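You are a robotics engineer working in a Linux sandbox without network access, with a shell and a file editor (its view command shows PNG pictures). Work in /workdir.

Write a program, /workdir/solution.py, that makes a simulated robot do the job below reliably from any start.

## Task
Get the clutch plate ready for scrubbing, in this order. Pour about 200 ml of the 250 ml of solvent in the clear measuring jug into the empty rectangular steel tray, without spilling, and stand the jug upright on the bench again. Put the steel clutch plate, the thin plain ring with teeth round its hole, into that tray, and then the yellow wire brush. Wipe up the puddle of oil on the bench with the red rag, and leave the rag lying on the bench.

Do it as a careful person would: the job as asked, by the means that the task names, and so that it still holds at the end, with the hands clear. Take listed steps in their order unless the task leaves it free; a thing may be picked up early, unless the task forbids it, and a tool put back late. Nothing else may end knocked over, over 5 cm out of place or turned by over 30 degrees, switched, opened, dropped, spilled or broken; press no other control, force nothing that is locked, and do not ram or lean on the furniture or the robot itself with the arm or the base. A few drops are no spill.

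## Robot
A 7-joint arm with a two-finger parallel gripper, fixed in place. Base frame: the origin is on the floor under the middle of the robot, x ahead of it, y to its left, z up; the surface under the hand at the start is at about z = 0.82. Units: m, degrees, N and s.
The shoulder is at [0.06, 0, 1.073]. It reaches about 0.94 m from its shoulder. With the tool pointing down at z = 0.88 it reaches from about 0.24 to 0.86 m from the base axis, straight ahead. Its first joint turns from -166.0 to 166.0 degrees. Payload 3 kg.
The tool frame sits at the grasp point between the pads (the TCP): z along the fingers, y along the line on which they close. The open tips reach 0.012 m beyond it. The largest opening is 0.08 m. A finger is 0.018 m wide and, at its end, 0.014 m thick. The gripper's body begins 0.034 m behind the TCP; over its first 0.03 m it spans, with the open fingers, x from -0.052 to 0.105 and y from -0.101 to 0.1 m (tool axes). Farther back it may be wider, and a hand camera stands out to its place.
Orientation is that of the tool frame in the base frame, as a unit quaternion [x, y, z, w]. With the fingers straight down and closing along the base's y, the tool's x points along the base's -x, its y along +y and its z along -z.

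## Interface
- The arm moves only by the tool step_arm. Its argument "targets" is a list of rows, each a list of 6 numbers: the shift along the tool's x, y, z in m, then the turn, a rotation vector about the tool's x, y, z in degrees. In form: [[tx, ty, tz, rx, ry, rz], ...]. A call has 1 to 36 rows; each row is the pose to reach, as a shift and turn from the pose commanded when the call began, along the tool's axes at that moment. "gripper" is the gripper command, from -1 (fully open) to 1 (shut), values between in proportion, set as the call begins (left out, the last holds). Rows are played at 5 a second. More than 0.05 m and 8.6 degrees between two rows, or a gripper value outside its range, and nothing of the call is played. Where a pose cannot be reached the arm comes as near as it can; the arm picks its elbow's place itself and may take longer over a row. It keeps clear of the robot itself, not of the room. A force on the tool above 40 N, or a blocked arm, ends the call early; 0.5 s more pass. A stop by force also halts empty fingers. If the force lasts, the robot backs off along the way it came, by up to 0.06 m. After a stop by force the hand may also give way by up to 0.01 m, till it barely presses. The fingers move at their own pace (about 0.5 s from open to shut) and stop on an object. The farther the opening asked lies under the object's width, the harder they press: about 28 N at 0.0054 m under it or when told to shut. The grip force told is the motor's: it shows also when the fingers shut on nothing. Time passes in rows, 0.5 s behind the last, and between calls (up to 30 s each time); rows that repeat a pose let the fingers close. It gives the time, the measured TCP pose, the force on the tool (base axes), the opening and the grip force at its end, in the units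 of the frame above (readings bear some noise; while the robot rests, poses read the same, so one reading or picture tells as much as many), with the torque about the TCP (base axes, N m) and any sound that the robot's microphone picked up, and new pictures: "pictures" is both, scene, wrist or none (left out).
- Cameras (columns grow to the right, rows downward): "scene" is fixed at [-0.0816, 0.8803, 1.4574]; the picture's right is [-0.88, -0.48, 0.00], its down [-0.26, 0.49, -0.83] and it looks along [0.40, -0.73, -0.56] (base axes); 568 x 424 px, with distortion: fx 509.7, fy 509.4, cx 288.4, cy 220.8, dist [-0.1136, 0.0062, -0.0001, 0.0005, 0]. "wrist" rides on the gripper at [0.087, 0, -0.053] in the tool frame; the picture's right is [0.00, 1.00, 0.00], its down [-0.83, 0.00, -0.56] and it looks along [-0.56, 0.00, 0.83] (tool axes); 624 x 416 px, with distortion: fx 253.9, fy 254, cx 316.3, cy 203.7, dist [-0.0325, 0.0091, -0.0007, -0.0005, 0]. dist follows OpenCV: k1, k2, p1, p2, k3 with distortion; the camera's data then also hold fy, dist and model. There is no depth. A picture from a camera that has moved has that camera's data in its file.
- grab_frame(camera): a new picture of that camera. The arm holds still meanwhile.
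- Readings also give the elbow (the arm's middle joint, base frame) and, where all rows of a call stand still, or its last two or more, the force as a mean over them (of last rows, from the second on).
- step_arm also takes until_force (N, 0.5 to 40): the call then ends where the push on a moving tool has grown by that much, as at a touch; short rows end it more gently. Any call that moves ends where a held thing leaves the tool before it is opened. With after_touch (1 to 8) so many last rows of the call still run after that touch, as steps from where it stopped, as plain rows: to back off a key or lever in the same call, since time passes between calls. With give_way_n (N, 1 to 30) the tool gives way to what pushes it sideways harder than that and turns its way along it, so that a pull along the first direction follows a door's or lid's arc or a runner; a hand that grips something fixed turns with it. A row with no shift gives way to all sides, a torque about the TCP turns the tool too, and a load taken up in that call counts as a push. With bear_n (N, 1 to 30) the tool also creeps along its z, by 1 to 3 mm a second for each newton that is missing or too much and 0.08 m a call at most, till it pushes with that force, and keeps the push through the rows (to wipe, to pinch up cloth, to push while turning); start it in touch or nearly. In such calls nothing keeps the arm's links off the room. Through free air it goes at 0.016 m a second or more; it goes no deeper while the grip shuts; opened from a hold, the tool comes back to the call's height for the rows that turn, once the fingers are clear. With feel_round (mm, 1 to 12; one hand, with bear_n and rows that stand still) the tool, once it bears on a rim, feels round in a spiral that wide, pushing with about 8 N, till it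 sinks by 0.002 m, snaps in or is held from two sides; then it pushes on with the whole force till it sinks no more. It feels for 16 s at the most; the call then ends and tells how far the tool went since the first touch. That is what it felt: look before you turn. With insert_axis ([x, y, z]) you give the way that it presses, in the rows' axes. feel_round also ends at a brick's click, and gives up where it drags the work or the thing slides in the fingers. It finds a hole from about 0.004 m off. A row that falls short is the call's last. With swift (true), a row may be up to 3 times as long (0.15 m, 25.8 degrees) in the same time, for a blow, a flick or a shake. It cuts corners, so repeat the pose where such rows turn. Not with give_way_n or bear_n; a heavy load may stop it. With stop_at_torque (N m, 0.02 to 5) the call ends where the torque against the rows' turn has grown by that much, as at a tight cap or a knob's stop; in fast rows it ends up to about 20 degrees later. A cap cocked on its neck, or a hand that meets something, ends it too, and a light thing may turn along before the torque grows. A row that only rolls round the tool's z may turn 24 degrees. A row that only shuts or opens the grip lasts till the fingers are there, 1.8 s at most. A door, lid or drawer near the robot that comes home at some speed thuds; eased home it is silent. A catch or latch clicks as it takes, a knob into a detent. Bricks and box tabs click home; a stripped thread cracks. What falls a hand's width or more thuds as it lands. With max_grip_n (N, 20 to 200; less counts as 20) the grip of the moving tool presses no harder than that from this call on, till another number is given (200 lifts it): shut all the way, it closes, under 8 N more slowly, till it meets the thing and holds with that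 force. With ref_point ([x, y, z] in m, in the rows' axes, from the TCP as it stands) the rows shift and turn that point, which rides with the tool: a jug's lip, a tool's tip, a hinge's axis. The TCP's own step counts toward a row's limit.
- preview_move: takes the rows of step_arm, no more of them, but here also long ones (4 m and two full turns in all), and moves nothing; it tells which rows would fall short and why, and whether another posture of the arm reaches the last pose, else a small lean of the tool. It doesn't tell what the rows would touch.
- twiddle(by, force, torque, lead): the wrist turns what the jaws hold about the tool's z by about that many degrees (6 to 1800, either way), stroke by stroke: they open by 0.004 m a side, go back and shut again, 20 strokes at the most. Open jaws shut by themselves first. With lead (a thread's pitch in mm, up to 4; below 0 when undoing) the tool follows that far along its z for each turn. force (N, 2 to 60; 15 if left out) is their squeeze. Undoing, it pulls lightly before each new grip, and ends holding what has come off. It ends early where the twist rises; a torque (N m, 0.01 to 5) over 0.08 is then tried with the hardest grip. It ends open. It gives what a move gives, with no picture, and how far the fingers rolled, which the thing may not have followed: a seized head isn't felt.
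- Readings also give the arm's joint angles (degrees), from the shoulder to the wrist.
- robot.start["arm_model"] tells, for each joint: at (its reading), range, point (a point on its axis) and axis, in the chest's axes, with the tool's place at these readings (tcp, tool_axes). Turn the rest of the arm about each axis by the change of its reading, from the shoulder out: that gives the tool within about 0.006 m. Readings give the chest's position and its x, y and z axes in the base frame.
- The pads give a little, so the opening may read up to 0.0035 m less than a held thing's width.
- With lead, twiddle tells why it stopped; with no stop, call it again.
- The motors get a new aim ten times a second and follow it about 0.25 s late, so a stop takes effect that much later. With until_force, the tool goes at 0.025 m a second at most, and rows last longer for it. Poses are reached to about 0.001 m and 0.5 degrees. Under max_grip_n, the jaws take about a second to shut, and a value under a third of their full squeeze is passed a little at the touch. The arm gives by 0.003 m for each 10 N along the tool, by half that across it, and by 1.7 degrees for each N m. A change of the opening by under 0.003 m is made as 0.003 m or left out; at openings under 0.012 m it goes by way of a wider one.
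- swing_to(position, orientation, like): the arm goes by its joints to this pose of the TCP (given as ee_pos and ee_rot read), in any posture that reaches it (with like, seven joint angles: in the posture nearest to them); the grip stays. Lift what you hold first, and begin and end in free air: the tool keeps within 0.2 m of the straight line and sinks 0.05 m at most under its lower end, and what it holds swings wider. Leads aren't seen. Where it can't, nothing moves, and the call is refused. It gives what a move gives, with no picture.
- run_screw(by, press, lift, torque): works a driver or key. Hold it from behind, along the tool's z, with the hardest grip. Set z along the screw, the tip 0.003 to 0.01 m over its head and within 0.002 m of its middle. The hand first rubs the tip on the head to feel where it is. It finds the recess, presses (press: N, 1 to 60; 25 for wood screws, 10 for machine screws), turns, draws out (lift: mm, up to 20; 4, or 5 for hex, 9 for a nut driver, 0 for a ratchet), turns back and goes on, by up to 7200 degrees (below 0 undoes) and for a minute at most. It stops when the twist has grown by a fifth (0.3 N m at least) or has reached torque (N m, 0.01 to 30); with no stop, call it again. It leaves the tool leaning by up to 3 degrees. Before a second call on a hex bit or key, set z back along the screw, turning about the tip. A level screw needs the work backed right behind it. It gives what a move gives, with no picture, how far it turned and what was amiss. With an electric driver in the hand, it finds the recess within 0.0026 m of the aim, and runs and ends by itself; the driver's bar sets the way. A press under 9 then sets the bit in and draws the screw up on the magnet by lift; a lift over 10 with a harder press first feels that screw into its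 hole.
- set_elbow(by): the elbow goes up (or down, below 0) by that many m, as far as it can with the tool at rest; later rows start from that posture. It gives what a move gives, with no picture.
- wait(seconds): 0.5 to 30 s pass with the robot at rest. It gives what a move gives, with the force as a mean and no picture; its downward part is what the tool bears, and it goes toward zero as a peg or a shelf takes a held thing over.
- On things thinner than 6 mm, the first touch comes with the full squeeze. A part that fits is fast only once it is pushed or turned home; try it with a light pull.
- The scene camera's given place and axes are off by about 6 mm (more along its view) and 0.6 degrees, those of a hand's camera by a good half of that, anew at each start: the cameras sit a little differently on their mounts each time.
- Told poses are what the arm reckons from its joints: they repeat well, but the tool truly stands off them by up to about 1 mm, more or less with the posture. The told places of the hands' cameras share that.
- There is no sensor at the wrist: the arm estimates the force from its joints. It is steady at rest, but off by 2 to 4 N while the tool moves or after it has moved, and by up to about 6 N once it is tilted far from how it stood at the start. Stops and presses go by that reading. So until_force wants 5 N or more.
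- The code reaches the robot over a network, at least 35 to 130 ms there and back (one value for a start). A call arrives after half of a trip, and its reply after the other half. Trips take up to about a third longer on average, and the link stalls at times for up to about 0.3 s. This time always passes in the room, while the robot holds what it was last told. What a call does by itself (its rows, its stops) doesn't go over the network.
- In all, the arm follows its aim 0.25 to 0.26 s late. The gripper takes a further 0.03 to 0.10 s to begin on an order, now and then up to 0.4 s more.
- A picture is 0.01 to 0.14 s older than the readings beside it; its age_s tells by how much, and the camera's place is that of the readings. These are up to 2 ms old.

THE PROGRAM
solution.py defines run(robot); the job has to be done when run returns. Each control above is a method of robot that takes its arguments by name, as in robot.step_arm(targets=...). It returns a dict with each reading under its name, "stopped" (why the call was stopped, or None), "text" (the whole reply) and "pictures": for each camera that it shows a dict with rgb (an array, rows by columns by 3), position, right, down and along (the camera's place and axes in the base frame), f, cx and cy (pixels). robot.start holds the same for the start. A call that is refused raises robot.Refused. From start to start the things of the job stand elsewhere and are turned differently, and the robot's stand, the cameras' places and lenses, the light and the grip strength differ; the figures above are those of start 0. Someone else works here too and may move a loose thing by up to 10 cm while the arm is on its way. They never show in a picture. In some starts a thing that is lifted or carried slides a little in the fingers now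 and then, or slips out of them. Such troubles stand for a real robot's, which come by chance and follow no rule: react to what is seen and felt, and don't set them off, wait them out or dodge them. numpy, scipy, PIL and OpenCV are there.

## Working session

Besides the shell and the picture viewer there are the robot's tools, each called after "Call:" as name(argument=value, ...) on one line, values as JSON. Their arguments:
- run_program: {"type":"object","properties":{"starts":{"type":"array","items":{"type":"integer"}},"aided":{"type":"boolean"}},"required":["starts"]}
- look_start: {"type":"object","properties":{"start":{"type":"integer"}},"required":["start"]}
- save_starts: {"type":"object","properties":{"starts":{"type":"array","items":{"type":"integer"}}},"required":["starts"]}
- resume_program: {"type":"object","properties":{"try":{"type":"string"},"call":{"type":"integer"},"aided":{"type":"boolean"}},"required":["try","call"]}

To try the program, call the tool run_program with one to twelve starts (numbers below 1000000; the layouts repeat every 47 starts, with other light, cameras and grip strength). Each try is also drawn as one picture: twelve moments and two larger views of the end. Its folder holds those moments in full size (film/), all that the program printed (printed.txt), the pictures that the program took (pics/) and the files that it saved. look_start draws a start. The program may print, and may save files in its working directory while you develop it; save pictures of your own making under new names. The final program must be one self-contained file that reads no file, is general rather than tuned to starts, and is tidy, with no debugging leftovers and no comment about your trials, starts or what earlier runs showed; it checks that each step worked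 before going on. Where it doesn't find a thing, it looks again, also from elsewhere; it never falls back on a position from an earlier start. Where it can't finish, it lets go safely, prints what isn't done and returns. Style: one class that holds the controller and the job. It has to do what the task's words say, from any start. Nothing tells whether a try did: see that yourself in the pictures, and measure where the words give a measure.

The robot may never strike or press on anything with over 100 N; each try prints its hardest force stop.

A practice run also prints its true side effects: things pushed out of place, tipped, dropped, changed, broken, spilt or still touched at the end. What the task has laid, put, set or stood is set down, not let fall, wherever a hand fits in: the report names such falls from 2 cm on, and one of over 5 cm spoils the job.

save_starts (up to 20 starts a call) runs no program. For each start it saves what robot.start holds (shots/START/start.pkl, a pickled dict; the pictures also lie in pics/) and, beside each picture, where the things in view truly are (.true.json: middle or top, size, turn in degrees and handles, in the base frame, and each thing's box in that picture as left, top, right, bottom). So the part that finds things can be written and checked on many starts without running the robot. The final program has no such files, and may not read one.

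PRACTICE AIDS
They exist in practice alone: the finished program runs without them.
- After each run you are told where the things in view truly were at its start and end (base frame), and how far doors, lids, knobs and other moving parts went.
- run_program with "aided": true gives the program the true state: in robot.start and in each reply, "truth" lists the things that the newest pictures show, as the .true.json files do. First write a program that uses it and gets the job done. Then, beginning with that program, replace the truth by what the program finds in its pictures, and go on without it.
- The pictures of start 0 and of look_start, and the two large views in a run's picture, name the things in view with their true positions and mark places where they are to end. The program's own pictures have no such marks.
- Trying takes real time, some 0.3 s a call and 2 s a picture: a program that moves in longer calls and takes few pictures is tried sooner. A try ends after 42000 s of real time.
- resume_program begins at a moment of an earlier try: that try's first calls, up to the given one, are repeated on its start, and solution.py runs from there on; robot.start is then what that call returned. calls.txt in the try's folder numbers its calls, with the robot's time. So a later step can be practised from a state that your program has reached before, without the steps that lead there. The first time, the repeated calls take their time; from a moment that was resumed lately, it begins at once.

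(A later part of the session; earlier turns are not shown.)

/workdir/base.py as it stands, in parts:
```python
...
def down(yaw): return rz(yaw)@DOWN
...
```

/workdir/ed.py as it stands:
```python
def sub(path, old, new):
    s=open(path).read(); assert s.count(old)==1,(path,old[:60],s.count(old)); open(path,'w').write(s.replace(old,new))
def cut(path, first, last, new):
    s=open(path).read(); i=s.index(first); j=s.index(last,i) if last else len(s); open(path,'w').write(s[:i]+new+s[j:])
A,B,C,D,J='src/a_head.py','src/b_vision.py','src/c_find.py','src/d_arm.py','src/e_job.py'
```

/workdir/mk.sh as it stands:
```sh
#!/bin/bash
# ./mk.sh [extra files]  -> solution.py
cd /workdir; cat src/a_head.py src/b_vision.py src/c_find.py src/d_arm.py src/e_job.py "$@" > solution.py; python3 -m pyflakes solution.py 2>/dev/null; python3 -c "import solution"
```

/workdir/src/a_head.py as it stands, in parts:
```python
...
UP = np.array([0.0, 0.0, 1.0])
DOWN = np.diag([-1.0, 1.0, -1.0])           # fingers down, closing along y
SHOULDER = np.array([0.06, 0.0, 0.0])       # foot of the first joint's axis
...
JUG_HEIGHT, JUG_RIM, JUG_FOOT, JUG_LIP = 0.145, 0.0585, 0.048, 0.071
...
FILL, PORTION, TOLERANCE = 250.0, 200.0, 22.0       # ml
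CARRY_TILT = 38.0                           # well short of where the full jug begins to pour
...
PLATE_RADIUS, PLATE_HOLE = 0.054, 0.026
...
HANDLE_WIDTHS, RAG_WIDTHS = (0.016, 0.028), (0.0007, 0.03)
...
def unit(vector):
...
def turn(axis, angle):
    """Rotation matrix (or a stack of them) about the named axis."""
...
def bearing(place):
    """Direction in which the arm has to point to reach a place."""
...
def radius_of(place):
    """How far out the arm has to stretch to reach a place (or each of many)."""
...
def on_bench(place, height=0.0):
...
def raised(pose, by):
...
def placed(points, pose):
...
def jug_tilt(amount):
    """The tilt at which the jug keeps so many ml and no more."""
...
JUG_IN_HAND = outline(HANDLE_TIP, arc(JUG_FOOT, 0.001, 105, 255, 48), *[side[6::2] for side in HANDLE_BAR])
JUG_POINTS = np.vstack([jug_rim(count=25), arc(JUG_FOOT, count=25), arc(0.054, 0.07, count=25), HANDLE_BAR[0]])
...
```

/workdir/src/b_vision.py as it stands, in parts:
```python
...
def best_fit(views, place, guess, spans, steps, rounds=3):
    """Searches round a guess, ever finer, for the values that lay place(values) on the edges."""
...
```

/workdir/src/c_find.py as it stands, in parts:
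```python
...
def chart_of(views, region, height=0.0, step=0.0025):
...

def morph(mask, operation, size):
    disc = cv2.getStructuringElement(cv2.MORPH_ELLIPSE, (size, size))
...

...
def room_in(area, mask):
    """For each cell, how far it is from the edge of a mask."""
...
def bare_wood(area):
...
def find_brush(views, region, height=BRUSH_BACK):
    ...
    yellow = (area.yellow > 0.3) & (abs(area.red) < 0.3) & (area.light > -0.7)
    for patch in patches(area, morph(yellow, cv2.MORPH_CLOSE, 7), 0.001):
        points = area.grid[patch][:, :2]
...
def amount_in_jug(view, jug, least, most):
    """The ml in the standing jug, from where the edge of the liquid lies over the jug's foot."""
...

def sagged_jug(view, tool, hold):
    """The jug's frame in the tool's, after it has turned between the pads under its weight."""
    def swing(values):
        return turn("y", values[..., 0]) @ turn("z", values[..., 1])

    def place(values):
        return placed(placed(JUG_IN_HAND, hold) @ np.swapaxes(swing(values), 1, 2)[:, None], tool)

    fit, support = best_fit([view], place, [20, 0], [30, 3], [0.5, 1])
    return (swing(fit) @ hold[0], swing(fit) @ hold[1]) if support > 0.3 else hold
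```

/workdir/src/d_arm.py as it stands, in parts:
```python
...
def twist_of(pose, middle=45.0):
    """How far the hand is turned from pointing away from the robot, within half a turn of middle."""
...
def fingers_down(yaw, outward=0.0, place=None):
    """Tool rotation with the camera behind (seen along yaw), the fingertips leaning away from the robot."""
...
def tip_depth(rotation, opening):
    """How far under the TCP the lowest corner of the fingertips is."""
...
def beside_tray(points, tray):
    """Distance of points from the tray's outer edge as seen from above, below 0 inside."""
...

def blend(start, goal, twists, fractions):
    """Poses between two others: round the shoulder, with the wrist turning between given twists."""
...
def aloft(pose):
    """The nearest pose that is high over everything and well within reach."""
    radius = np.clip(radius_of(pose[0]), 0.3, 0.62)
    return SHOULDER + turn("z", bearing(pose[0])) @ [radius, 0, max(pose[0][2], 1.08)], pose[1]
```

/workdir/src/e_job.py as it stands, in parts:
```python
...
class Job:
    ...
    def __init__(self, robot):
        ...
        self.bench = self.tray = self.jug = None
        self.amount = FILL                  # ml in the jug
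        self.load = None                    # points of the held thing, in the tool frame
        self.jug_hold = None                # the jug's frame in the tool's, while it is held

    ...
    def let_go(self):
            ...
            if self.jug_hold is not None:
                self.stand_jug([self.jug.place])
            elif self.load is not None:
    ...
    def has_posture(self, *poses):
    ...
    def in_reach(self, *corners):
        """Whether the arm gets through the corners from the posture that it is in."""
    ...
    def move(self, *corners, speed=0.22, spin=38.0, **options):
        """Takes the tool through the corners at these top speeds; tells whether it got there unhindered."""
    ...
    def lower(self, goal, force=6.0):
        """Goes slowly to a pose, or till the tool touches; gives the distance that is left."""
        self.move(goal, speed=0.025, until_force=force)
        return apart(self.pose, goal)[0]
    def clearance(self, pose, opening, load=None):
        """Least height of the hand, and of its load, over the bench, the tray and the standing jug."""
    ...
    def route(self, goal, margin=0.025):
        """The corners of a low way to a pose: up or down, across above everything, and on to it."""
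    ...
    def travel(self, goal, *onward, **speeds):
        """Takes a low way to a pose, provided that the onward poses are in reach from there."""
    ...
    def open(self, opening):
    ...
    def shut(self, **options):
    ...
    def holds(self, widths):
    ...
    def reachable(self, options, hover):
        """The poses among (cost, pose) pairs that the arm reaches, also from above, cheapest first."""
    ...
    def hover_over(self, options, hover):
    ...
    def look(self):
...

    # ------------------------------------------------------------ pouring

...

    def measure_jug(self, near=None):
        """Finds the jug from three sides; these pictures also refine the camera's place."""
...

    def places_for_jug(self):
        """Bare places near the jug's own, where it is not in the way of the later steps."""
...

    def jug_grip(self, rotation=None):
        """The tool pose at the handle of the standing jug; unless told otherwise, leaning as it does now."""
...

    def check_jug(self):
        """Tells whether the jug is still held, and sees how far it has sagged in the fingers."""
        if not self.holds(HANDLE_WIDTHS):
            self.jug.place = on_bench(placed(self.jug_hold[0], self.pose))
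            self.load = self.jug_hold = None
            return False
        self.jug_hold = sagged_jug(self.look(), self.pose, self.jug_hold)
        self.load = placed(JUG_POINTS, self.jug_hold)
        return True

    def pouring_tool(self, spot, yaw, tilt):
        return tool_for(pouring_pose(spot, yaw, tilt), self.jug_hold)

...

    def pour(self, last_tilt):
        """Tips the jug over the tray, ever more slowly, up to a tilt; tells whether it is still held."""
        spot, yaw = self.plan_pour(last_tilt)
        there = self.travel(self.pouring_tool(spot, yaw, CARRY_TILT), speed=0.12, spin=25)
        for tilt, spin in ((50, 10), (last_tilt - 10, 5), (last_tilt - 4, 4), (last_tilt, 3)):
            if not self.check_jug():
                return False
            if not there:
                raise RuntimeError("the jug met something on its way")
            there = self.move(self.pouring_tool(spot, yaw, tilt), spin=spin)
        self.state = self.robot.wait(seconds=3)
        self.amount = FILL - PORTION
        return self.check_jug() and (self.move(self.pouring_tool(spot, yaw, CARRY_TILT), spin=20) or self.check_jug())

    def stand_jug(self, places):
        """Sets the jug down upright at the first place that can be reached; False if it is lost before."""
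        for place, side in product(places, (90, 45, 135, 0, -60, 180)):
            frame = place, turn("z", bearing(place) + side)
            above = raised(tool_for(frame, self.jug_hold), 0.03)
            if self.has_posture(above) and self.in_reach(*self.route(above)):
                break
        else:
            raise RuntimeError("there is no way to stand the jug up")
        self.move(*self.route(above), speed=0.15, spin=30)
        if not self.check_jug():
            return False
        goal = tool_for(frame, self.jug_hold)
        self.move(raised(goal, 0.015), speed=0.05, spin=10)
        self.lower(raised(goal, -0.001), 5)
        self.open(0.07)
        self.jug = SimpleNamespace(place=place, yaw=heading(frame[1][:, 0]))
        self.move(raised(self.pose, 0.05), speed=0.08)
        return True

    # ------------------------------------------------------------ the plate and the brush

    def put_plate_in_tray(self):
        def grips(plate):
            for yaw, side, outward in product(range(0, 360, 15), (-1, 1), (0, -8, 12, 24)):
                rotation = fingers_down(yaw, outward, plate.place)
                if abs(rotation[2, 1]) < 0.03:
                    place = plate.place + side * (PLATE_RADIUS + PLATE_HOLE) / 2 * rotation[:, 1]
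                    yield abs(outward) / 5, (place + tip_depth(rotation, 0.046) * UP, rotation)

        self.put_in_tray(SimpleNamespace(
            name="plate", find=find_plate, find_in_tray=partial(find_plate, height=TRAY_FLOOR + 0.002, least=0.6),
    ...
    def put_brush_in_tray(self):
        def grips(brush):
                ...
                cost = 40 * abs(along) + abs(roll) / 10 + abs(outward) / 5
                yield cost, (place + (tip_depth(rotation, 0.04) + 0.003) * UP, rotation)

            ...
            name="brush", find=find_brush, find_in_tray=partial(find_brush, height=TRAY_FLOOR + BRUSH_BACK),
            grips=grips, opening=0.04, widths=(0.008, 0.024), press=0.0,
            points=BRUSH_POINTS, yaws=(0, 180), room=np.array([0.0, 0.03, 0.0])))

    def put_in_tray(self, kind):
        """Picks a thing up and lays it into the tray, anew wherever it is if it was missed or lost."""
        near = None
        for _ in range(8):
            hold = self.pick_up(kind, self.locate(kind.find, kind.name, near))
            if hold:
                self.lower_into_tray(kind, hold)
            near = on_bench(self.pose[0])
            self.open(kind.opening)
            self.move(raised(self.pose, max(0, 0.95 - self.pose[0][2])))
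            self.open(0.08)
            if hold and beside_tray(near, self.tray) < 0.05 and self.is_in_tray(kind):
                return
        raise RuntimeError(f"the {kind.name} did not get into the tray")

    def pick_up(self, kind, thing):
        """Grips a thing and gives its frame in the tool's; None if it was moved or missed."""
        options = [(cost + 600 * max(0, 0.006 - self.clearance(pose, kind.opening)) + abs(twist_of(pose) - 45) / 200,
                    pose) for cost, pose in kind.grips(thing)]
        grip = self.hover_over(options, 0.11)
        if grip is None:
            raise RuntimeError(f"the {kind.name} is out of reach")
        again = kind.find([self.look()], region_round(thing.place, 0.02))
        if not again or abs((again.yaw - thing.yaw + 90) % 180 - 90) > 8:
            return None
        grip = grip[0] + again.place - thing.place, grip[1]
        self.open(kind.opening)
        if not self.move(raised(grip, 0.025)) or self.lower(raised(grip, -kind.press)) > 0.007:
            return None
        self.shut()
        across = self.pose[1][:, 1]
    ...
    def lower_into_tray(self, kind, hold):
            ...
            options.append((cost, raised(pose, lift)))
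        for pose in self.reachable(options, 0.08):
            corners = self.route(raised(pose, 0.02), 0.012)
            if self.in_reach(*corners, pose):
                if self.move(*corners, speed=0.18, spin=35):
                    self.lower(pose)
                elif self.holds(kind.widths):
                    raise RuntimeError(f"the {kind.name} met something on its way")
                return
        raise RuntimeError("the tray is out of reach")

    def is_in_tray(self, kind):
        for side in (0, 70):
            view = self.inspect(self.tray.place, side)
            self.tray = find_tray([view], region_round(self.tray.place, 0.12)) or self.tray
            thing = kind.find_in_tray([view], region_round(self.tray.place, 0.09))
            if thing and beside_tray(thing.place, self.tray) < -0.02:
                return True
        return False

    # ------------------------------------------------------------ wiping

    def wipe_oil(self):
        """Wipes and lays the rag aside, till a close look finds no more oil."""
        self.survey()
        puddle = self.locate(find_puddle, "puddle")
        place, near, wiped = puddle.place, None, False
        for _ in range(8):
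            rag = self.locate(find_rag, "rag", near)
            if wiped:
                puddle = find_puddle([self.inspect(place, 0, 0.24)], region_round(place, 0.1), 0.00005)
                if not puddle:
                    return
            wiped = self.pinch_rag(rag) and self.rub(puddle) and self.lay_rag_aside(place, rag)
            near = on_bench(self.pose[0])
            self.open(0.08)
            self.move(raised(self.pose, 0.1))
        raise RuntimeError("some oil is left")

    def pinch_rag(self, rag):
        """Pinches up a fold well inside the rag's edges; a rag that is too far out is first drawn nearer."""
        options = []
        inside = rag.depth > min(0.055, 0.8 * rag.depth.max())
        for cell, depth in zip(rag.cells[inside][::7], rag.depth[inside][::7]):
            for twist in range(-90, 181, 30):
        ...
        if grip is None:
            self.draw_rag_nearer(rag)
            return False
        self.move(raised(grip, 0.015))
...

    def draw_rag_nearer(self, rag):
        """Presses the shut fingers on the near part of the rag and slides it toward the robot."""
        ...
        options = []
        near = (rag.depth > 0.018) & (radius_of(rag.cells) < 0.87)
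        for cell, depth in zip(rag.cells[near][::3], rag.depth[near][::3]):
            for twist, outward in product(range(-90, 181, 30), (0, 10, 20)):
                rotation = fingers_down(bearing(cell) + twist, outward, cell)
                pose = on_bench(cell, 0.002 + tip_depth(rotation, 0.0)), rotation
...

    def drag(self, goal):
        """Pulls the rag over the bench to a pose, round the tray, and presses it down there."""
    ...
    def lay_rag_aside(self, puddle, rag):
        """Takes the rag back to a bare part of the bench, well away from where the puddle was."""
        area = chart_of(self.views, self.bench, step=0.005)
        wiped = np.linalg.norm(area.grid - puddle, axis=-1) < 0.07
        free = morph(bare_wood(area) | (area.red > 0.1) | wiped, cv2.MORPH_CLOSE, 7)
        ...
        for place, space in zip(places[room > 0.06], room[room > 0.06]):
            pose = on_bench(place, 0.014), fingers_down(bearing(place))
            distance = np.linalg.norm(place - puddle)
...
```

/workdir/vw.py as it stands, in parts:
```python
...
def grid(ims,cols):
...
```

```bash
cd /workdir && rm -rf src_v2 && cp -r src src_v2 && python3 - <<'E'
from ed import *
cut(C,"def sagged_jug(",None,'''def sagged_jug(view, tool, hold):
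    """The jug's frame in the tool's after it has turned between the pads, and whether it has also slid down."""
    def frames(values):
        swing = turn("y", values[..., 0]) @ turn("z", values[..., 1])
        origin = hold[0] - values[..., 2, None] * hold[1][:, 2]
        return (swing @ origin[..., None])[..., 0], swing @ hold[1]

    def place(values):
        origins, rotations = frames(values)
        return placed(JUG_IN_HAND @ np.swapaxes(rotations, 1, 2)[:, None] + origins[:, None, None], tool)

    turned, support = best_fit([view], place, [20, 0, 0], [30, 3, 0], [0.5, 1, 1])
    if support < 0.3:
        return hold, False
    lowered, _ = best_fit([view], place, turned + [-5, 0, 0.012], [9, 0, 0.018], [0.5, 1, 0.002])
    slid = lowered[2] > 0.0075
    return frames(lowered if slid else turned), slid
''')
sub(C,'''def morph(mask''','''def cells_near(area, place, radius):
    return np.linalg.norm((area.grid - place)[..., :2], axis=-1) < radius


def morph(mask''')
sub(C,"morph(yellow, cv2.MORPH_CLOSE, 7), 0.001)","morph(yellow, cv2.MORPH_CLOSE, 7), 0.0006)")
sub(D,'''def blend(start''','''def rocking_poses(place, yaw, hold):
    """Poses of the upright hand that rock the sagging jug from the edge of its foot till it stands."""
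    level = turn("z", yaw)
    tilt = np.degrees(np.arcsin(hold[1][2, 0]))
    edge = np.array([np.copysign(JUG_FOOT, tilt), 0, 0])
    arm = -hold[0] @ hold[1] - edge
    return [(place + level @ (edge + turn("y", angle) @ arm), level @ DOWN)
            for angle in np.linspace(tilt, 0, 2 + int(abs(tilt) / 13))]


def blend(start''')
sub(D,"np.clip(radius_of(pose[0]), 0.3, 0.62)","np.clip(radius_of(pose[0]), 0.35, 0.62)")
sub(J,'''        self.amount = FILL                  # ml in the jug
''','''        self.amount = FILL                  # ml in the jug
        self.stands = []                    # places and headings at which the jug may be set down
''')
sub(J,"self.stand_jug([self.jug.place])","self.stand_jug(self.stands)")
sub(J,"self.move(goal, speed=0.025, until_force=force)","self.move(goal, speed=0.018, until_force=force)")
cut(J,"    # ------------------------------------------------------------ pouring","    def measure_jug(",'''    def bare_places(self, vacated):
        """Places on the bench and the free room round each; vacated(chart) marks what no longer lies there."""
        area = chart_of(self.views, self.bench, step=0.005)
        room = room_in(area, area.inside & morph(bare_wood(area) | vacated(area), cv2.MORPH_CLOSE, 3))[::4, ::4]
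        return area.grid[::4, ::4][room > 0.05], room[room > 0.05]

    # ------------------------------------------------------------ pouring

    def pour_solvent(self):
        """Pours, and reads the level in the jug once it stands again; pours once more if too much is left."""
        self.measure_jug()
        self.tray = self.locate(find_tray, "tray")
        self.stands, rest, pours = self.stands_for_jug(), None, 0
        for _ in range(8):
            view = self.approach_jug()
            if view:
                if rest is None:
                    self.amount = amount_in_jug(view, self.jug, FILL - 50, FILL + 50)
                    rest = (FILL if abs(self.amount - FILL) < 15 else self.amount) - PORTION
                else:
                    self.amount = amount_in_jug(view, self.jug, 25, self.amount + 60)
                if self.amount < rest + TOLERANCE or pours == 2:
                    self.move(raised(self.pose, 0.08))
                    return
                if self.take_jug() and self.pour(jug_tilt(rest) + pours):
                    pours += 1
                    if self.stand_jug(self.stands):
                        continue
                self.stand_jug([(self.jug.place, self.jug.yaw), *self.stands])
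            self.open(0.08)
            self.move(raised(self.pose, max(0, 1.08 - self.pose[0][2])))
            self.measure_jug(self.jug.place)
            self.tray = self.locate(find_tray, "tray", self.tray.place)
        raise RuntimeError("the solvent could not be poured")

''')
cut(J,"    def places_for_jug(","    def jug_grip(",'''    def stands_for_jug(self):
        """Bare places near the jug's own, where it is not in the way of the later steps, each with headings."""
        places, room = self.bare_places(lambda area: cells_near(area, self.jug.place, 0.08))
        cost = np.linalg.norm(places - self.jug.place, axis=1) + 3 * np.maximum(0.1 - room, 0) + (room < 0.075)
        cost += 5 * np.maximum(abs(radius_of(places) - 0.52) - 0.14, 0)
        others = [finder(self.views, self.bench) for finder in (find_plate, find_brush, find_puddle)]
        for thing in filter(None, [self.tray, *others]):
            cost += 5 * np.maximum(0.26 - np.linalg.norm(places - thing.place, axis=1), 0)
        return [(place, bearing(place) + side) for place in [*places[np.argsort(cost)[:3]], self.jug.place]
                for side in (90, 45, 135, 0, -60, 180)]

''')
cut(J,"    def check_jug(","    def pouring_tool(",'''    def check_jug(self):
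        """Sees how the jug hangs in the fingers; tells whether it is still held where it was gripped."""
        if self.jug_hold is not None and not self.holds(HANDLE_WIDTHS):
            self.jug.place = on_bench(placed(self.jug_hold[0], self.pose))
            self.load = self.jug_hold = None
        if self.jug_hold is None:
            return False
        self.jug_hold, slid = sagged_jug(self.look(), self.pose, self.jug_hold)
        self.load = placed(JUG_POINTS, self.jug_hold)
        return not slid

''')
cut(J,"    def pour(self","    # ------------------------------------------------------------ the plate and",'''    def pour(self, last_tilt):
        """Tips the jug over the tray, ever more slowly, up to a tilt; breaks off if it slides or is hindered."""
        spot, yaw = self.plan_pour(last_tilt)
        if not self.travel(self.pouring_tool(spot, yaw, CARRY_TILT), speed=0.12, spin=25):
            return False
        done = all(self.check_jug() and self.move(self.pouring_tool(spot, yaw, tilt), spin=spin)
                   for tilt, spin in ((50, 10), (last_tilt - 10, 5), (last_tilt - 4, 4), (last_tilt, 3)))
        if done:
            self.state = self.robot.wait(seconds=3)
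            self.amount = FILL - PORTION
            self.check_jug()
        if self.holds(HANDLE_WIDTHS):
            self.move(self.pouring_tool(spot, yaw, CARRY_TILT), spin=20)
        return done

    def stand_jug(self, stands):
        """Stands the jug at the first of these places that can be reached; False if it is not held till then."""
        self.check_jug()
        if self.jug_hold is None:
            return False
        for place, yaw in stands:
            poses = rocking_poses(place, yaw, self.jug_hold)
            corners = self.route(raised(poses[0], 0.035))
            if self.has_posture(corners[-1], poses[-1]) and self.in_reach(*corners, poses[-1]):
                break
        else:
            raise RuntimeError("there is no way to stand the jug up")
        self.move(*corners, speed=0.15, spin=30)
        self.check_jug()
        if self.jug_hold is None:
            return False
        poses = rocking_poses(place, yaw, self.jug_hold)
        self.move(raised(poses[0], 0.015), speed=0.05)
        self.lower(raised(poses[0], -0.002), 5)
        self.move(*[raised(pose, 0.002) for pose in poses[1:]], speed=0.04, until_force=12)
        self.lower(raised(self.pose, -0.012), 5)
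        self.open(0.07)
        self.jug = SimpleNamespace(place=place, yaw=yaw)
        self.move(raised(self.pose, 0.05), speed=0.08)
        return True

''')
cut(J,"    def put_plate_in_tray(","        self.put_in_tray(SimpleNamespace(",'''    def put_plate_in_tray(self):
        def grips(plate):
            """The thin wall of the ring can only be pinched with the fingertips flat on the bench."""
            for yaw, side in product(range(0, 360, 15), (-1, 1)):
                rotation = fingers_down(yaw)
                place = plate.place + side * (PLATE_RADIUS + PLATE_HOLE) / 2 * rotation[:, 1]
                yield 0, (place + tip_depth(rotation, 0.046) * UP, rotation)

''')
sub(J,"widths=(0.008, 0.024)","widths=(0.004, 0.024)")
sub(J,"tip_depth(rotation, 0.04) + 0.003","tip_depth(rotation, 0.04) + 0.002")
cut(J,"    def put_in_tray(","        again = kind.find(",'''    def put_in_tray(self, kind):
        """Picks a thing up and lays it into the tray, anew wherever it is if it was missed or lost."""
        near, misses = None, 0
        for attempt in range(12):
            thing = self.locate(kind.find, kind.name, near)
            grip = self.hover_over(self.grips_on(kind, thing, attempt), 0.11) if misses < 2 else None
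            hold = grip and self.pick_up(kind, thing, grip)
            if hold:
                self.lower_into_tray(kind, hold)
            elif not grip:
                self.slide_into_the_open(kind, thing)
            misses = misses + 1 if grip and not hold else 0
            near = on_bench(self.pose[0])
            self.open(kind.opening)
            self.move(raised(self.pose, max(0, 0.95 - self.pose[0][2])))
            self.open(0.08)
            if hold and beside_tray(near, self.tray) < 0.05 and self.is_in_tray(kind):
                return
        raise RuntimeError(f"the {kind.name} did not get into the tray")

    def grips_on(self, kind, thing, attempt):
        """The grips for which there is room, with their costs; each attempt prefers another direction."""
        grips = [(cost, pose, self.clearance(pose, kind.opening)) for cost, pose in kind.grips(thing)]
        wanted = (45, 15, 75)[attempt % 3]
        return [(cost + 600 * max(0, 0.006 - room) + abs(twist_of(pose) - wanted) / 200, pose)
                for cost, pose, room in grips if room > 0.001]

    def pick_up(self, kind, thing, grip):
        """Grips the thing under the hand and gives its frame in the tool's; None if it was moved or missed."""
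''')
sub(J,"if not self.move(raised(grip, 0.025)) or","if not self.move(raised(grip, 0.018)) or")
cut(J,"        for pose in self.reachable(options, 0.08):","    def is_in_tray(",'''        for pose in self.reachable(options, 0.08):
            beside = self.beside_rim(pose)
            if self.in_reach(*self.route(beside), raised(beside, 0.04), raised(pose, 0.05), pose):
                if self.travel(beside, speed=0.2) and self.move(*self.route(raised(pose, 0.01), 0.008)):
                    self.lower(pose)
                elif self.holds(kind.widths):
                    raise RuntimeError(f"the {kind.name} met something on its way")
                return
        raise RuntimeError("the tray is out of reach")

    def beside_rim(self, pose):
        """A pose in the tray, moved out past the handier of its long sides, as low as the hand is now."""
        across = 0.16 * turn("z", self.tray.yaw)[:, 1]
        place = min(pose[0] + across, pose[0] - across,
                    key=lambda place: np.linalg.norm(place - self.pose[0]) + 2 * radius_of(place))
        return np.r_[place[:2], self.pose[0][2]], pose[1]

    def slide_into_the_open(self, kind, thing):
        """Slides a thing that lies awkwardly to the nearest roomy place well within reach."""
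        places, room = self.bare_places(lambda area: cells_near(area, thing.place, 0.03))
        cost = np.linalg.norm(places - thing.place, axis=1) + 3 * np.maximum(0.12 - room, 0)
        cost += 3 * np.maximum(abs(radius_of(places) - 0.53) - 0.17, 0)
        cost += 3 * np.maximum(0.25 - np.linalg.norm(places - self.jug.place, axis=1), 0)
        spots = np.unique([on_bench(pose[0]).round(2) for _, pose in kind.grips(thing)], axis=0)
        shift = places[cost.argmin()] - thing.place
        self.slide([(-20 * (spot - thing.place) @ unit(shift), spot) for spot in spots], shift, kind.name)

    def slide(self, spots, shift, name):
        """Presses the shut fingers on the cheapest of (cost, place) pairs, and slides what lies there along."""
        options = []
        for (cost, spot), twist, outward in product(spots, range(-90, 181, 30), (0, 10, 20)):
            rotation = fingers_down(bearing(spot) + twist, outward, spot)
            pose = on_bench(spot, 0.002 + tip_depth(rotation, 0.0)), rotation
            if min(self.clearance((pose[0] + share * shift, rotation), 0.0) for share in (0, 0.5, 1)) > 0.004:
                options.append((cost + outward / 10 + abs(twist) / 200, pose))
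        pose = self.hover_over(options, 0.07)
        if pose is None:
            raise RuntimeError(f"the {name} is out of reach")
        self.shut()
        self.move(raised(pose, 0.02))
        self.lower(raised(pose, -0.008))
        self.move((self.pose[0] + shift, pose[1]), speed=0.06, bear_n=8)
        self.move(raised(self.pose, 0.06))

''')
cut(J,"    def draw_rag_nearer(","    def drag(","")
sub(J,'''            self.draw_rag_nearer(rag)
''','''            near = (rag.depth > 0.018) & (radius_of(rag.cells) < 0.87)
            spots = list(zip(-100 * rag.depth[near][::3], rag.cells[near][::3]))
            self.slide(spots, 0.14 * unit(on_bench(SHOULDER) - rag.place), "rag")
''')
cut(J,'''        area = chart_of(self.views, self.bench, step=0.005)
        wiped''',"            pose = on_bench(place, 0.014), fingers_down(bearing(place))",'''        options = []
        for place, space in zip(*self.bare_places(lambda area: cells_near(area, puddle, 0.07) | (area.red > 0.05))):
''')
E
grep -n "places_for_jug\|draw_rag" src/*.py; ./mk.sh src/z_dev.py; sed -n '/def lay_rag_aside/,/^def run/p' src/e_job.py; grep -n " 22[0-9]\.[0-9] s" runs/020_start10/calls.txt; grep -n "JUG LOST" -B7 src/z_dev.py
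```

```text
    def lay_rag_aside(self, puddle, rag):
        """Takes the rag back to a bare part of the bench, well away from where the puddle was."""
        options = []
        for place, space in zip(*self.bare_places(lambda area: cells_near(area, puddle, 0.07) | (area.red > 0.05))):
            pose = on_bench(place, 0.014), fingers_down(bearing(place))
            distance = np.linalg.norm(place - puddle)
            if 0.2 < distance < 0.4 and self.clearance(pose, 0.08) > 0.004:
                cost = abs(distance - 0.26) + 2 * max(0, 0.15 - space) + 0.2 * np.linalg.norm(place - rag.place)
                options.append((cost, pose))
        goal = next(self.reachable(options, 0.1), None)
        if goal is None:
            raise RuntimeError("there is no room for the rag")
        return self.drag(goal)


def run(robot):
134:134 222.7 s step_arm
135:135 224.1 s step_arm
136:136 225.1 s step_arm
137:137 226.6 s step_arm
138:138 226.7 s preview_move
34-    def pour_solvent(s):
35-        super().pour_solvent(); s.say('AMOUNT',float(s.amount))
36-    def check_jug(s):
37-        ok=super().check_jug()
38-        if ok:
39-            R=s.pose[1]@s.jug_hold[1]; tr=[t['tilt'] for t in (s.log[-1]['truth'] or []) if t['name']=='measuring jug']
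40-            s.say('  sag %.1f'%np.degrees(np.arcsin(s.jug_hold[1][2,0])),'tilt %.1f'%np.degrees(np.arccos(R[2,2])),'true',tr)
41:        else: s.say('  JUG LOST')
```

```bash
cd /workdir && ls && cat src/z_dev.py && cat mk.sh && wc -l src/*.py
```

```text
avg.py
base.py
cal.py
camlib.py
col.py
dv.py
e1.py
e2.py
e3.py
e4.py
e5.py
e6.py
e7.py
e8.py
ed.py
lg.py
mk.sh
montage.py
mounts.pkl
pics
runs
shots
sm.py
solution.py
src
src_v1
src_v2
start0
t1.py
t10.py
t11.py
t12.py
t13.py
t13b.py
t14.py
t15.py
t16.py
t17.py
t18.py
t19.py
t2.py
t20.py
t21.py
t22.py
t23.py
t24.py
t25.py
t26.py
t27.py
t3.py
t4.py
t5.py
t6.py
t7.py
t8.py
t9.py
th.pkl
tmp
truthlib.py
unw.py
vt.py
vw.py


# ---- development hooks (not part of the final program)
import pickle, sys, traceback
class Dev(Job):
    def __init__(s, robot):
        super().__init__(robot); s.log=[]; s.ev=[]; s.sum=[]; real=robot; outer=s
        class R:
            def __getattr__(q,n): return getattr(real,n)
            def grab_frame(q,**k): outer.last=real.grab_frame(**k); return outer.last
        s.robot=R()
    def say(s,*a): s.ev.append('%5.0f '%s.state['time_s']+' '.join(str(np.round(x,3).tolist()) if isinstance(x,(np.ndarray,float)) else str(x) for x in a))
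    def who(s): return '/'.join(f.name for f in traceback.extract_stack()[:-2] if f.name not in ('run','<module>','<genexpr>','<listcomp>','<lambda>') and hasattr(Job,f.name))
    def look(s):
        v=super().look(); d=s.last
        s.log.append(dict(tag=s.who(),pic=d['pictures']['wrist'],truth=d.get('truth'),pose=s.pose,camera=(v.told[0],v.told[1].T),width=s.state['width'],mount=s.mount.copy(),hold=s.jug_hold,jug=s.jug and SimpleNamespace(**vars(s.jug)),tray=s.tray,time=s.state['time_s'],force=s.state['grasp_force'],joints=s.state['joint angles']))
        s.say('look',len(s.log)-1,s.who())
        return v
    def move(s,*c,**k):
        ok=super().move(*c,**k); st=s.state['stopped'] or ''
        if not ok and not ('until_force' in k and 'as was aske' in st): s.say('  move-fail',s.who(),s.pose[0],c[-1][0],'w',s.state['width'],st[:70])
        return ok
    def in_reach(s,*c):
        ok=super().in_reach(*c)
        if not ok: s.say('  short',s.who(),c[-1][0],round(twist_of(c[-1])),s.state['joint angles'])
        return ok
    def shut(s,**k):
        super().shut(**k); s.say('shut',s.who(),s.pose[0],round(twist_of(s.pose)),'w',s.state['width'],s.state['grasp_force'],'j3',s.state['joint angles'][2])
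    def open(s,o):
        if s.load is not None: s.say('open',s.pose[0],round(twist_of(s.pose)),'w',s.state['width'])
        super().open(o)
    def take_jug(s):
        s.say('AMOUNT',float(s.amount)); return super().take_jug()
    def pour_solvent(s):
        super().pour_solvent(); s.say('AMOUNT',float(s.amount))
    def check_jug(s):
        ok=super().check_jug()
        if ok:
            R=s.pose[1]@s.jug_hold[1]; tr=[t['tilt'] for t in (s.log[-1]['truth'] or []) if t['name']=='measuring jug']
            s.say('  sag %.1f'%np.degrees(np.arcsin(s.jug_hold[1][2,0])),'tilt %.1f'%np.degrees(np.arccos(R[2,2])),'true',tr)
        else: s.say('  JUG LOST')
        return ok
def run(robot):
    j=Dev(robot)
    try: j.run()
    finally:
        pickle.dump(j.log,open('log.pkl','wb')); open('events.txt','w').write('\n'.join(j.ev)+'\n')
#!/bin/bash
# ./mk.sh [extra files]  -> solution.py
cd /workdir; cat src/a_head.py src/b_vision.py src/c_find.py src/d_arm.py src/e_job.py "$@" > solution.py; python3 -m pyflakes solution.py 2>/dev/null; python3 -c "import solution"
  135 src/a_head.py
  171 src/b_vision.py
  207 src/c_find.py
  134 src/d_arm.py
  603 src/e_job.py
   47 src/z_dev.py
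    8 src/z_dump.py
   13 src/z_fill.py
 1318 total
```

```bash
cd /workdir && cat src/a_head.py src/b_vision.py
```

```text
"""Gets a clutch plate ready for scrubbing: pours the solvent, fills the tray, wipes up the oil.

Everything is found with the wrist camera.  Lengths are in m, angles in degrees, places in the
base frame, and a pose is a pair (position, rotation matrix).
"""
from contextlib import suppress
from functools import partial
from itertools import combinations, islice, product
from types import SimpleNamespace

import cv2
import numpy as np
from scipy.optimize import least_squares
from scipy.spatial.transform import Rotation

BENCH = 0.82                                # height of the bench top
UP = np.array([0.0, 0.0, 1.0])
DOWN = np.diag([-1.0, 1.0, -1.0])           # fingers down, closing along y
SHOULDER = np.array([0.06, 0.0, 0.0])       # foot of the first joint's axis
CAMERA = np.array([0.087, 0.0, -0.053])     # wrist camera in the tool frame
CAMERA_DIP = 56.0                           # its line of sight under the horizon, fingers down

# The jug's frame lies under its middle, with x toward the spout.
JUG_HEIGHT, JUG_RIM, JUG_FOOT, JUG_LIP = 0.145, 0.0585, 0.048, 0.071
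JUG_GRIP = np.array([-0.093, 0.0, 0.119])   # on the upright bar of the handle
FILL, PORTION, TOLERANCE = 250.0, 200.0, 22.0       # ml
CARRY_TILT = 38.0                           # well short of where the full jug begins to pour
TRAY_HALF, TRAY_CORNER, TRAY_HEIGHT, TRAY_FLOOR = np.array([0.117, 0.0825]), 0.04, 0.055, 0.004
PLATE_RADIUS, PLATE_HOLE = 0.054, 0.026
BRUSH_LENGTH, BRUSH_BACK = 0.19, 0.015
HANDLE_WIDTHS, RAG_WIDTHS = (0.016, 0.028), (0.0007, 0.03)


# ---------------------------------------------------------------- geometry

def unit(vector):
    return np.asarray(vector, float) / np.linalg.norm(vector)


def turn(axis, angle):
    """Rotation matrix (or a stack of them) about the named axis."""
    angles = np.asarray(angle, float)[..., None]
    return Rotation.from_rotvec(angles * np.eye(3)["xyz".index(axis)], degrees=True).as_matrix()


def heading(vector):
    return np.degrees(np.arctan2(vector[1], vector[0]))


def bearing(place):
    """Direction in which the arm has to point to reach a place."""
    return heading(place - SHOULDER)


def radius_of(place):
    """How far out the arm has to stretch to reach a place (or each of many)."""
    return np.linalg.norm((place - SHOULDER)[..., :2], axis=-1)


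def on_bench(place, height=0.0):
    return np.array([place[0], place[1], BENCH + height])


def raised(pose, by):
    return pose[0] + by * UP, pose[1]


def placed(points, pose):
    return points @ pose[1].T + pose[0]


def hold_of(tool, thing):
    """A thing's frame in the tool's."""
    return tool[1].T @ (thing[0] - tool[0]), tool[1].T @ thing[1]


def tool_for(thing, hold):
    """The tool pose that puts a held thing at a pose."""
    rotation = thing[1] @ hold[1].T
    return thing[0] - rotation @ hold[0], rotation


def lattice(*axes):
    """All combinations of the given values, one to a row."""
    return np.stack(np.meshgrid(*axes, indexing="ij"), -1).reshape(-1, len(axes))


def arc(radius, height=0.0, first=-180.0, last=180.0, count=72):
    angles = np.radians(np.linspace(first, last, count))
    return np.stack([radius * np.cos(angles), radius * np.sin(angles), height + 0 * angles], -1)


def outline(*curves):
    """Points along polylines, each with a second point a hair farther along."""
    points = np.vstack(curves)
    ahead = np.vstack([np.gradient(curve, axis=0) for curve in curves])
    return np.stack([points, points + 1e-4 * ahead / np.linalg.norm(ahead, axis=1)[:, None]])


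def tray_edge(inset=0.0):
    half, corner = TRAY_HALF - TRAY_CORNER, TRAY_CORNER - inset
    quarters = [arc(corner, TRAY_HEIGHT, 90 * k, 90 * k + 90, 9) + [half[0] * sx, half[1] * sy, 0]
                for k, (sx, sy) in enumerate([(1, 1), (-1, 1), (-1, -1), (1, -1)])]
    sides = [np.linspace(quarters[k][-1], quarters[(k + 1) % 4][0], 16)[1:-1] for k in range(4)]
    return np.vstack([part for pair in zip(quarters, sides) for part in pair])


def jug_rim(first=-180.0, last=180.0, count=90):
    spout = np.exp(-(np.linspace(first, last, count) / 21.0) ** 2)
    return arc(JUG_RIM + (JUG_LIP - JUG_RIM) * spout, JUG_HEIGHT, first, last, count)


def jug_bore(height):
    return 0.0465 + 0.081 * height


def jug_level(amount):
    """The height at which so many ml stand in the upright jug."""
    return 0.0045 + amount / 7550


def jug_tilt(amount):
    """The tilt at which the jug keeps so many ml and no more."""
    return 82.6 - amount / 11


HANDLE_TOP = [np.linspace([-0.064, y, 0.133], [-0.092, y, 0.133], 12) for y in (-0.011, 0.011)]
HANDLE_BAR = [np.linspace([-0.096, y, 0.12], [-0.096, y, 0.04], 16) for y in (-0.011, 0.011)]
HANDLE_TIP = arc(0.011, 0, 90, 270, 24)[:, ::-1] + [-0.096, 0, 0.039]
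JUG_IN_HAND = outline(HANDLE_TIP, arc(JUG_FOOT, 0.001, 105, 255, 48), *[side[6::2] for side in HANDLE_BAR])

JUG_POINTS = np.vstack([jug_rim(count=25), arc(JUG_FOOT, count=25), arc(0.054, 0.07, count=25), HANDLE_BAR[0]])
PLATE_POINTS = np.vstack([arc(PLATE_RADIUS, count=25), arc(PLATE_HOLE, count=13)])
BRUSH_POINTS = lattice(np.linspace(-0.095, 0.095, 15), [-0.008, 0.008], [0.0])


# ---------------------------------------------------------------- pictures

def make_view(picture, camera, opening):
    """A wrist picture with its camera's pose, its colours relative to the wood, and its edge tensor."""
    logs = np.log(cv2.GaussianBlur(picture["rgb"].astype(np.float32), (0, 0), 0.7) + 6)
    tint = np.dstack([logs[..., 0] - logs[..., 1], logs[..., 1] - logs[..., 2], logs.mean(2)])
    wood = np.all((tint > [0.06, 0.12, 4.0]) & (tint < [0.5, 0.6, 5.5]), -1)
    tint -= np.median(tint[wood] if wood.sum() > 500 else tint.reshape(-1, 3), 0)
    gx, gy = cv2.Scharr(tint, -1, 1, 0), cv2.Scharr(tint, -1, 0, 1)
    grain = np.median(np.hypot(gx, gy), (0, 1)) + 1e-3
    gx, gy = gx / grain, gy / grain
    tensor = np.dstack([(gx * gx - gy * gy).sum(2), 2 * (gx * gy).sum(2)])
    told = camera[0], camera[1].T
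    return SimpleNamespace(
        tint=tint, edges=cv2.GaussianBlur(tensor, (0, 0), 0.9), told=told, origin=told[0],
        axes=told[1], focal=np.array([picture["f"], picture.get("fy", picture["f"])]),
        centre=np.array([picture["cx"], picture["cy"]]), dist=picture.get("dist", [0.0] * 5),
        gap=1150 * opening - 3)


def remount(view, mount):
    """Corrects the told place of the camera by a shift and a turn along its own axes."""
    view.origin = view.told[0] + mount[:3] @ view.told[1]
    view.axes = Rotation.from_rotvec(mount[3:]).as_matrix() @ view.told[1]
    return view


def project(view, points):
    """Pixels of points, and whether they are in the picture and not behind the fingers."""
    local = (points - view.origin) @ view.axes.T
    depth = np.maximum(local[..., 2], 1e-3)
    x, y = np.clip(local[..., 0] / depth, -2, 2), np.clip(local[..., 1] / depth, -2, 2)
    k1, k2, p1, p2, k3 = view.dist
    r2 = x * x + y * y
    gain = 1 + r2 * (k1 + r2 * (k2 + r2 * k3))
    u = (x * gain + 2 * p1 * x * y + p2 * (r2 + 2 * x * x)) * view.focal[0] + view.centre[0]
    v = (y * gain + p1 * (r2 + 2 * y * y) + 2 * p2 * x * y) * view.focal[1] + view.centre[1]
    rows, columns = view.tint.shape[:2]
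    aside = abs(u - columns / 2)
    hand = (v > 255) & (aside > view.gap) & (aside < view.gap + 70 + 0.9 * (v - 255)) | (v > rows - 35)
    seen = (depth > 0.03) & (u > 2) & (u < columns - 3) & (v > 2) & ~hand
    return np.stack([u, v], -1), seen


def sample(image, pixels):
    return cv2.remap(image, pixels.astype(np.float32), None, cv2.INTER_LINEAR)


def flat_grid(centre, half, step, height):
    ticks = np.arange(-half, half + step / 2, step)
    x, y = np.meshgrid(centre[0] + ticks, centre[1] + ticks)
    return np.dstack([x, y, np.full_like(x, BENCH + height)])


def chart(views, centre, half, height=0.0, step=0.0025):
    """Map of the colours in a level plane: the median of the views that see each cell."""
    grid = flat_grid(centre, half, step, height)
    layers = []
    for view in views:
        pixels, seen = project(view, grid)
        seen &= np.linalg.norm(grid - view.origin, axis=-1) < 1.1
        layers.append(np.where(seen[..., None], sample(view.tint, pixels), np.inf))
    layers = np.sort(layers, 0)
    count = np.isfinite(layers).sum(0, keepdims=True)
    middle = [np.take_along_axis(layers, k, 0)[0] for k in (np.maximum(count - 1, 0) // 2, count // 2)]
    seen = count[0, ..., 0] > 0
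    red, yellow, light = np.where(seen, np.moveaxis(middle[0] + middle[1], -1, 0) / 2, 0)
    return SimpleNamespace(grid=grid, step=step, seen=seen, red=red, yellow=yellow, light=light,
                           grey=-(red + yellow) * (np.maximum(red, yellow) < 0.05))


def calibrate(views):
    """How the camera sits on its mount, from the grain of the bench as several views see it."""
    step, span = 0.0015, np.array([0.004] * 3 + [0.006] * 3)
    grid = flat_grid(np.mean([view.origin for view in views], 0), 0.7, step, 0.0)
    grains, masks, matches = [], [], []
    for view in views:
        pixels, seen = project(remount(view, np.zeros(6)), grid)
        tint = sample(view.tint, pixels)
        fine = cv2.GaussianBlur(tint[..., 2], (0, 0), 0.8) - cv2.GaussianBlur(tint[..., 2], (0, 0), 6)
        grains.append(np.clip(128 + 700 * fine, 0, 255).astype(np.uint8))
        warm = cv2.GaussianBlur(tint[..., 0] + tint[..., 1], (0, 0), 2) > -0.2
        near = np.linalg.norm(grid - view.origin, axis=-1) < 0.8
        masks.append(cv2.erode((seen & warm & near).astype(np.uint8), np.ones((21, 21))))
    for i, j in combinations(range(len(views)), 2):
        here = cv2.goodFeaturesToTrack(grains[i], 120, 0.01, 12, mask=masks[i] & masks[j], blockSize=11)
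        if here is None:
            continue
        there, tracked, _ = cv2.calcOpticalFlowPyrLK(grains[i], grains[j], here, None,
                                                     winSize=(21, 21), maxLevel=2)
        pairs = [(a, b) for a, b, ok in zip(here[:, 0], there[:, 0], tracked[:, 0])
                 if ok and np.linalg.norm(a - b) < 9 and cv2.matchTemplate(
                     cv2.getRectSubPix(grains[i], (21, 21), a.tolist()),
                     cv2.getRectSubPix(grains[j], (21, 21), b.tolist()), cv2.TM_CCOEFF_NORMED) > 0.75]
        if len(pairs) >= 3:
            places = grid[0, 0] + np.insert(np.array(pairs, float) * step, 2, 0, axis=2)
            matches.append([(views[k], (places[:, n] - views[k].origin) @ views[k].axes.T)
                            for n, k in enumerate((i, j))])

    def hit(view, rays):
        rays = rays @ view.axes
        return view.origin[:2] + rays[:, :2] * (BENCH - view.origin[2]) / rays[:, 2:]

    def misfit(x):
        for view in views:
            remount(view, x * span)
        return np.concatenate([x] + [(hit(*a) - hit(*b)).ravel() / 0.0005 for a, b in matches])

    best = least_squares(misfit, np.zeros(6), loss="cauchy", f_scale=1.5).x
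    misfit(best)
    return best * span


def edge_strength(tensor, tangent):
    """How strong the edges are that run along given directions in the picture, 0 to 1."""
    dx, dy = tangent[..., 0], tangent[..., 1]
    across = -(tensor[..., 0] * (dx * dx - dy * dy) + tensor[..., 1] * 2 * dx * dy)
    strength = np.sqrt(np.maximum(across, 0) / (dx * dx + dy * dy + 1e-12))
    return strength / (strength + 3.0)


def edge_support(views, shapes):
    """For each of many placed outlines: how much of it lies on edges of the pictures, 0 to 1."""
    total, count = 0.0, 0.0
    for view in views:
        pixels, seen = project(view, shapes)
        strength = edge_strength(sample(view.edges, pixels[:, 0]), pixels[:, 1] - pixels[:, 0])
        total, count = total + (seen[:, 0] * strength).sum(1), count + seen[:, 0].sum(1)
    return total / np.maximum(count, 0.6 * shapes.shape[2])


def circle_support(views, area, radius, height):
    """For each cell of a chart: by how much a level circle round it fits the edges better than nearby."""
    grid = np.dstack([area.grid[..., :2], np.full(area.seen.shape, BENCH + height)]).astype(np.float32)
    angles = np.radians(np.arange(0, 180, 9, dtype=np.float32))
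    strengths, looks = np.zeros((len(angles), *area.seen.shape), np.float32), 0.0
    for view in views:
        pixels, seen = project(view, grid)
        tensor = sample(view.edges, pixels) * seen[..., None]
        by_y, by_x = np.gradient(pixels.astype(np.float32), axis=(0, 1))
        looks = looks + seen.astype(np.float32)
        for strength, angle in zip(strengths, angles):
            strength += edge_strength(tensor, np.cos(angle) * by_y - np.sin(angle) * by_x)
    total, count = 0.0, 0.0
    for (strength, angle), side in product(zip(strengths, angles), (-1, 1)):
        shift = np.c_[np.eye(2), side * radius / area.step * np.array([np.cos(angle), np.sin(angle)])]
        total = total + cv2.warpAffine(strength, shift, strength.shape[::-1])
        count = count + cv2.warpAffine(looks, shift, strength.shape[::-1])
    support = total / np.maximum(count, 1.5 * len(angles))
    return support - cv2.GaussianBlur(support, (0, 0), 0.01 / area.step)


def best_fit(views, place, guess, spans, steps, rounds=3):
    """Searches round a guess, ever finer, for the values that lay place(values) on the edges."""
    guess, spans, steps = (np.array(v, float) for v in (guess, spans, steps))
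    for _ in range(rounds):
        trials = guess + lattice(*[np.arange(-round(span / step), round(span / step) + 1) * step
                                   for span, step in zip(spans, steps)])
        scores = np.concatenate([edge_support(views, place(part))
                                 for part in np.array_split(trials, 1 + len(trials) // 1000)])
        guess, spans, steps = trials[scores.argmax()], steps * (spans > 0), steps / 3
    return guess, scores.max()


def standing(shape):
    """Places an outline on the bench, for rows of x, y and heading."""
    def place(values):
        feet = np.c_[values[:, :2], np.full(len(values), BENCH)]
        return shape @ turn("z", -values[:, 2])[:, None] + feet[:, None, None]
    return place
```

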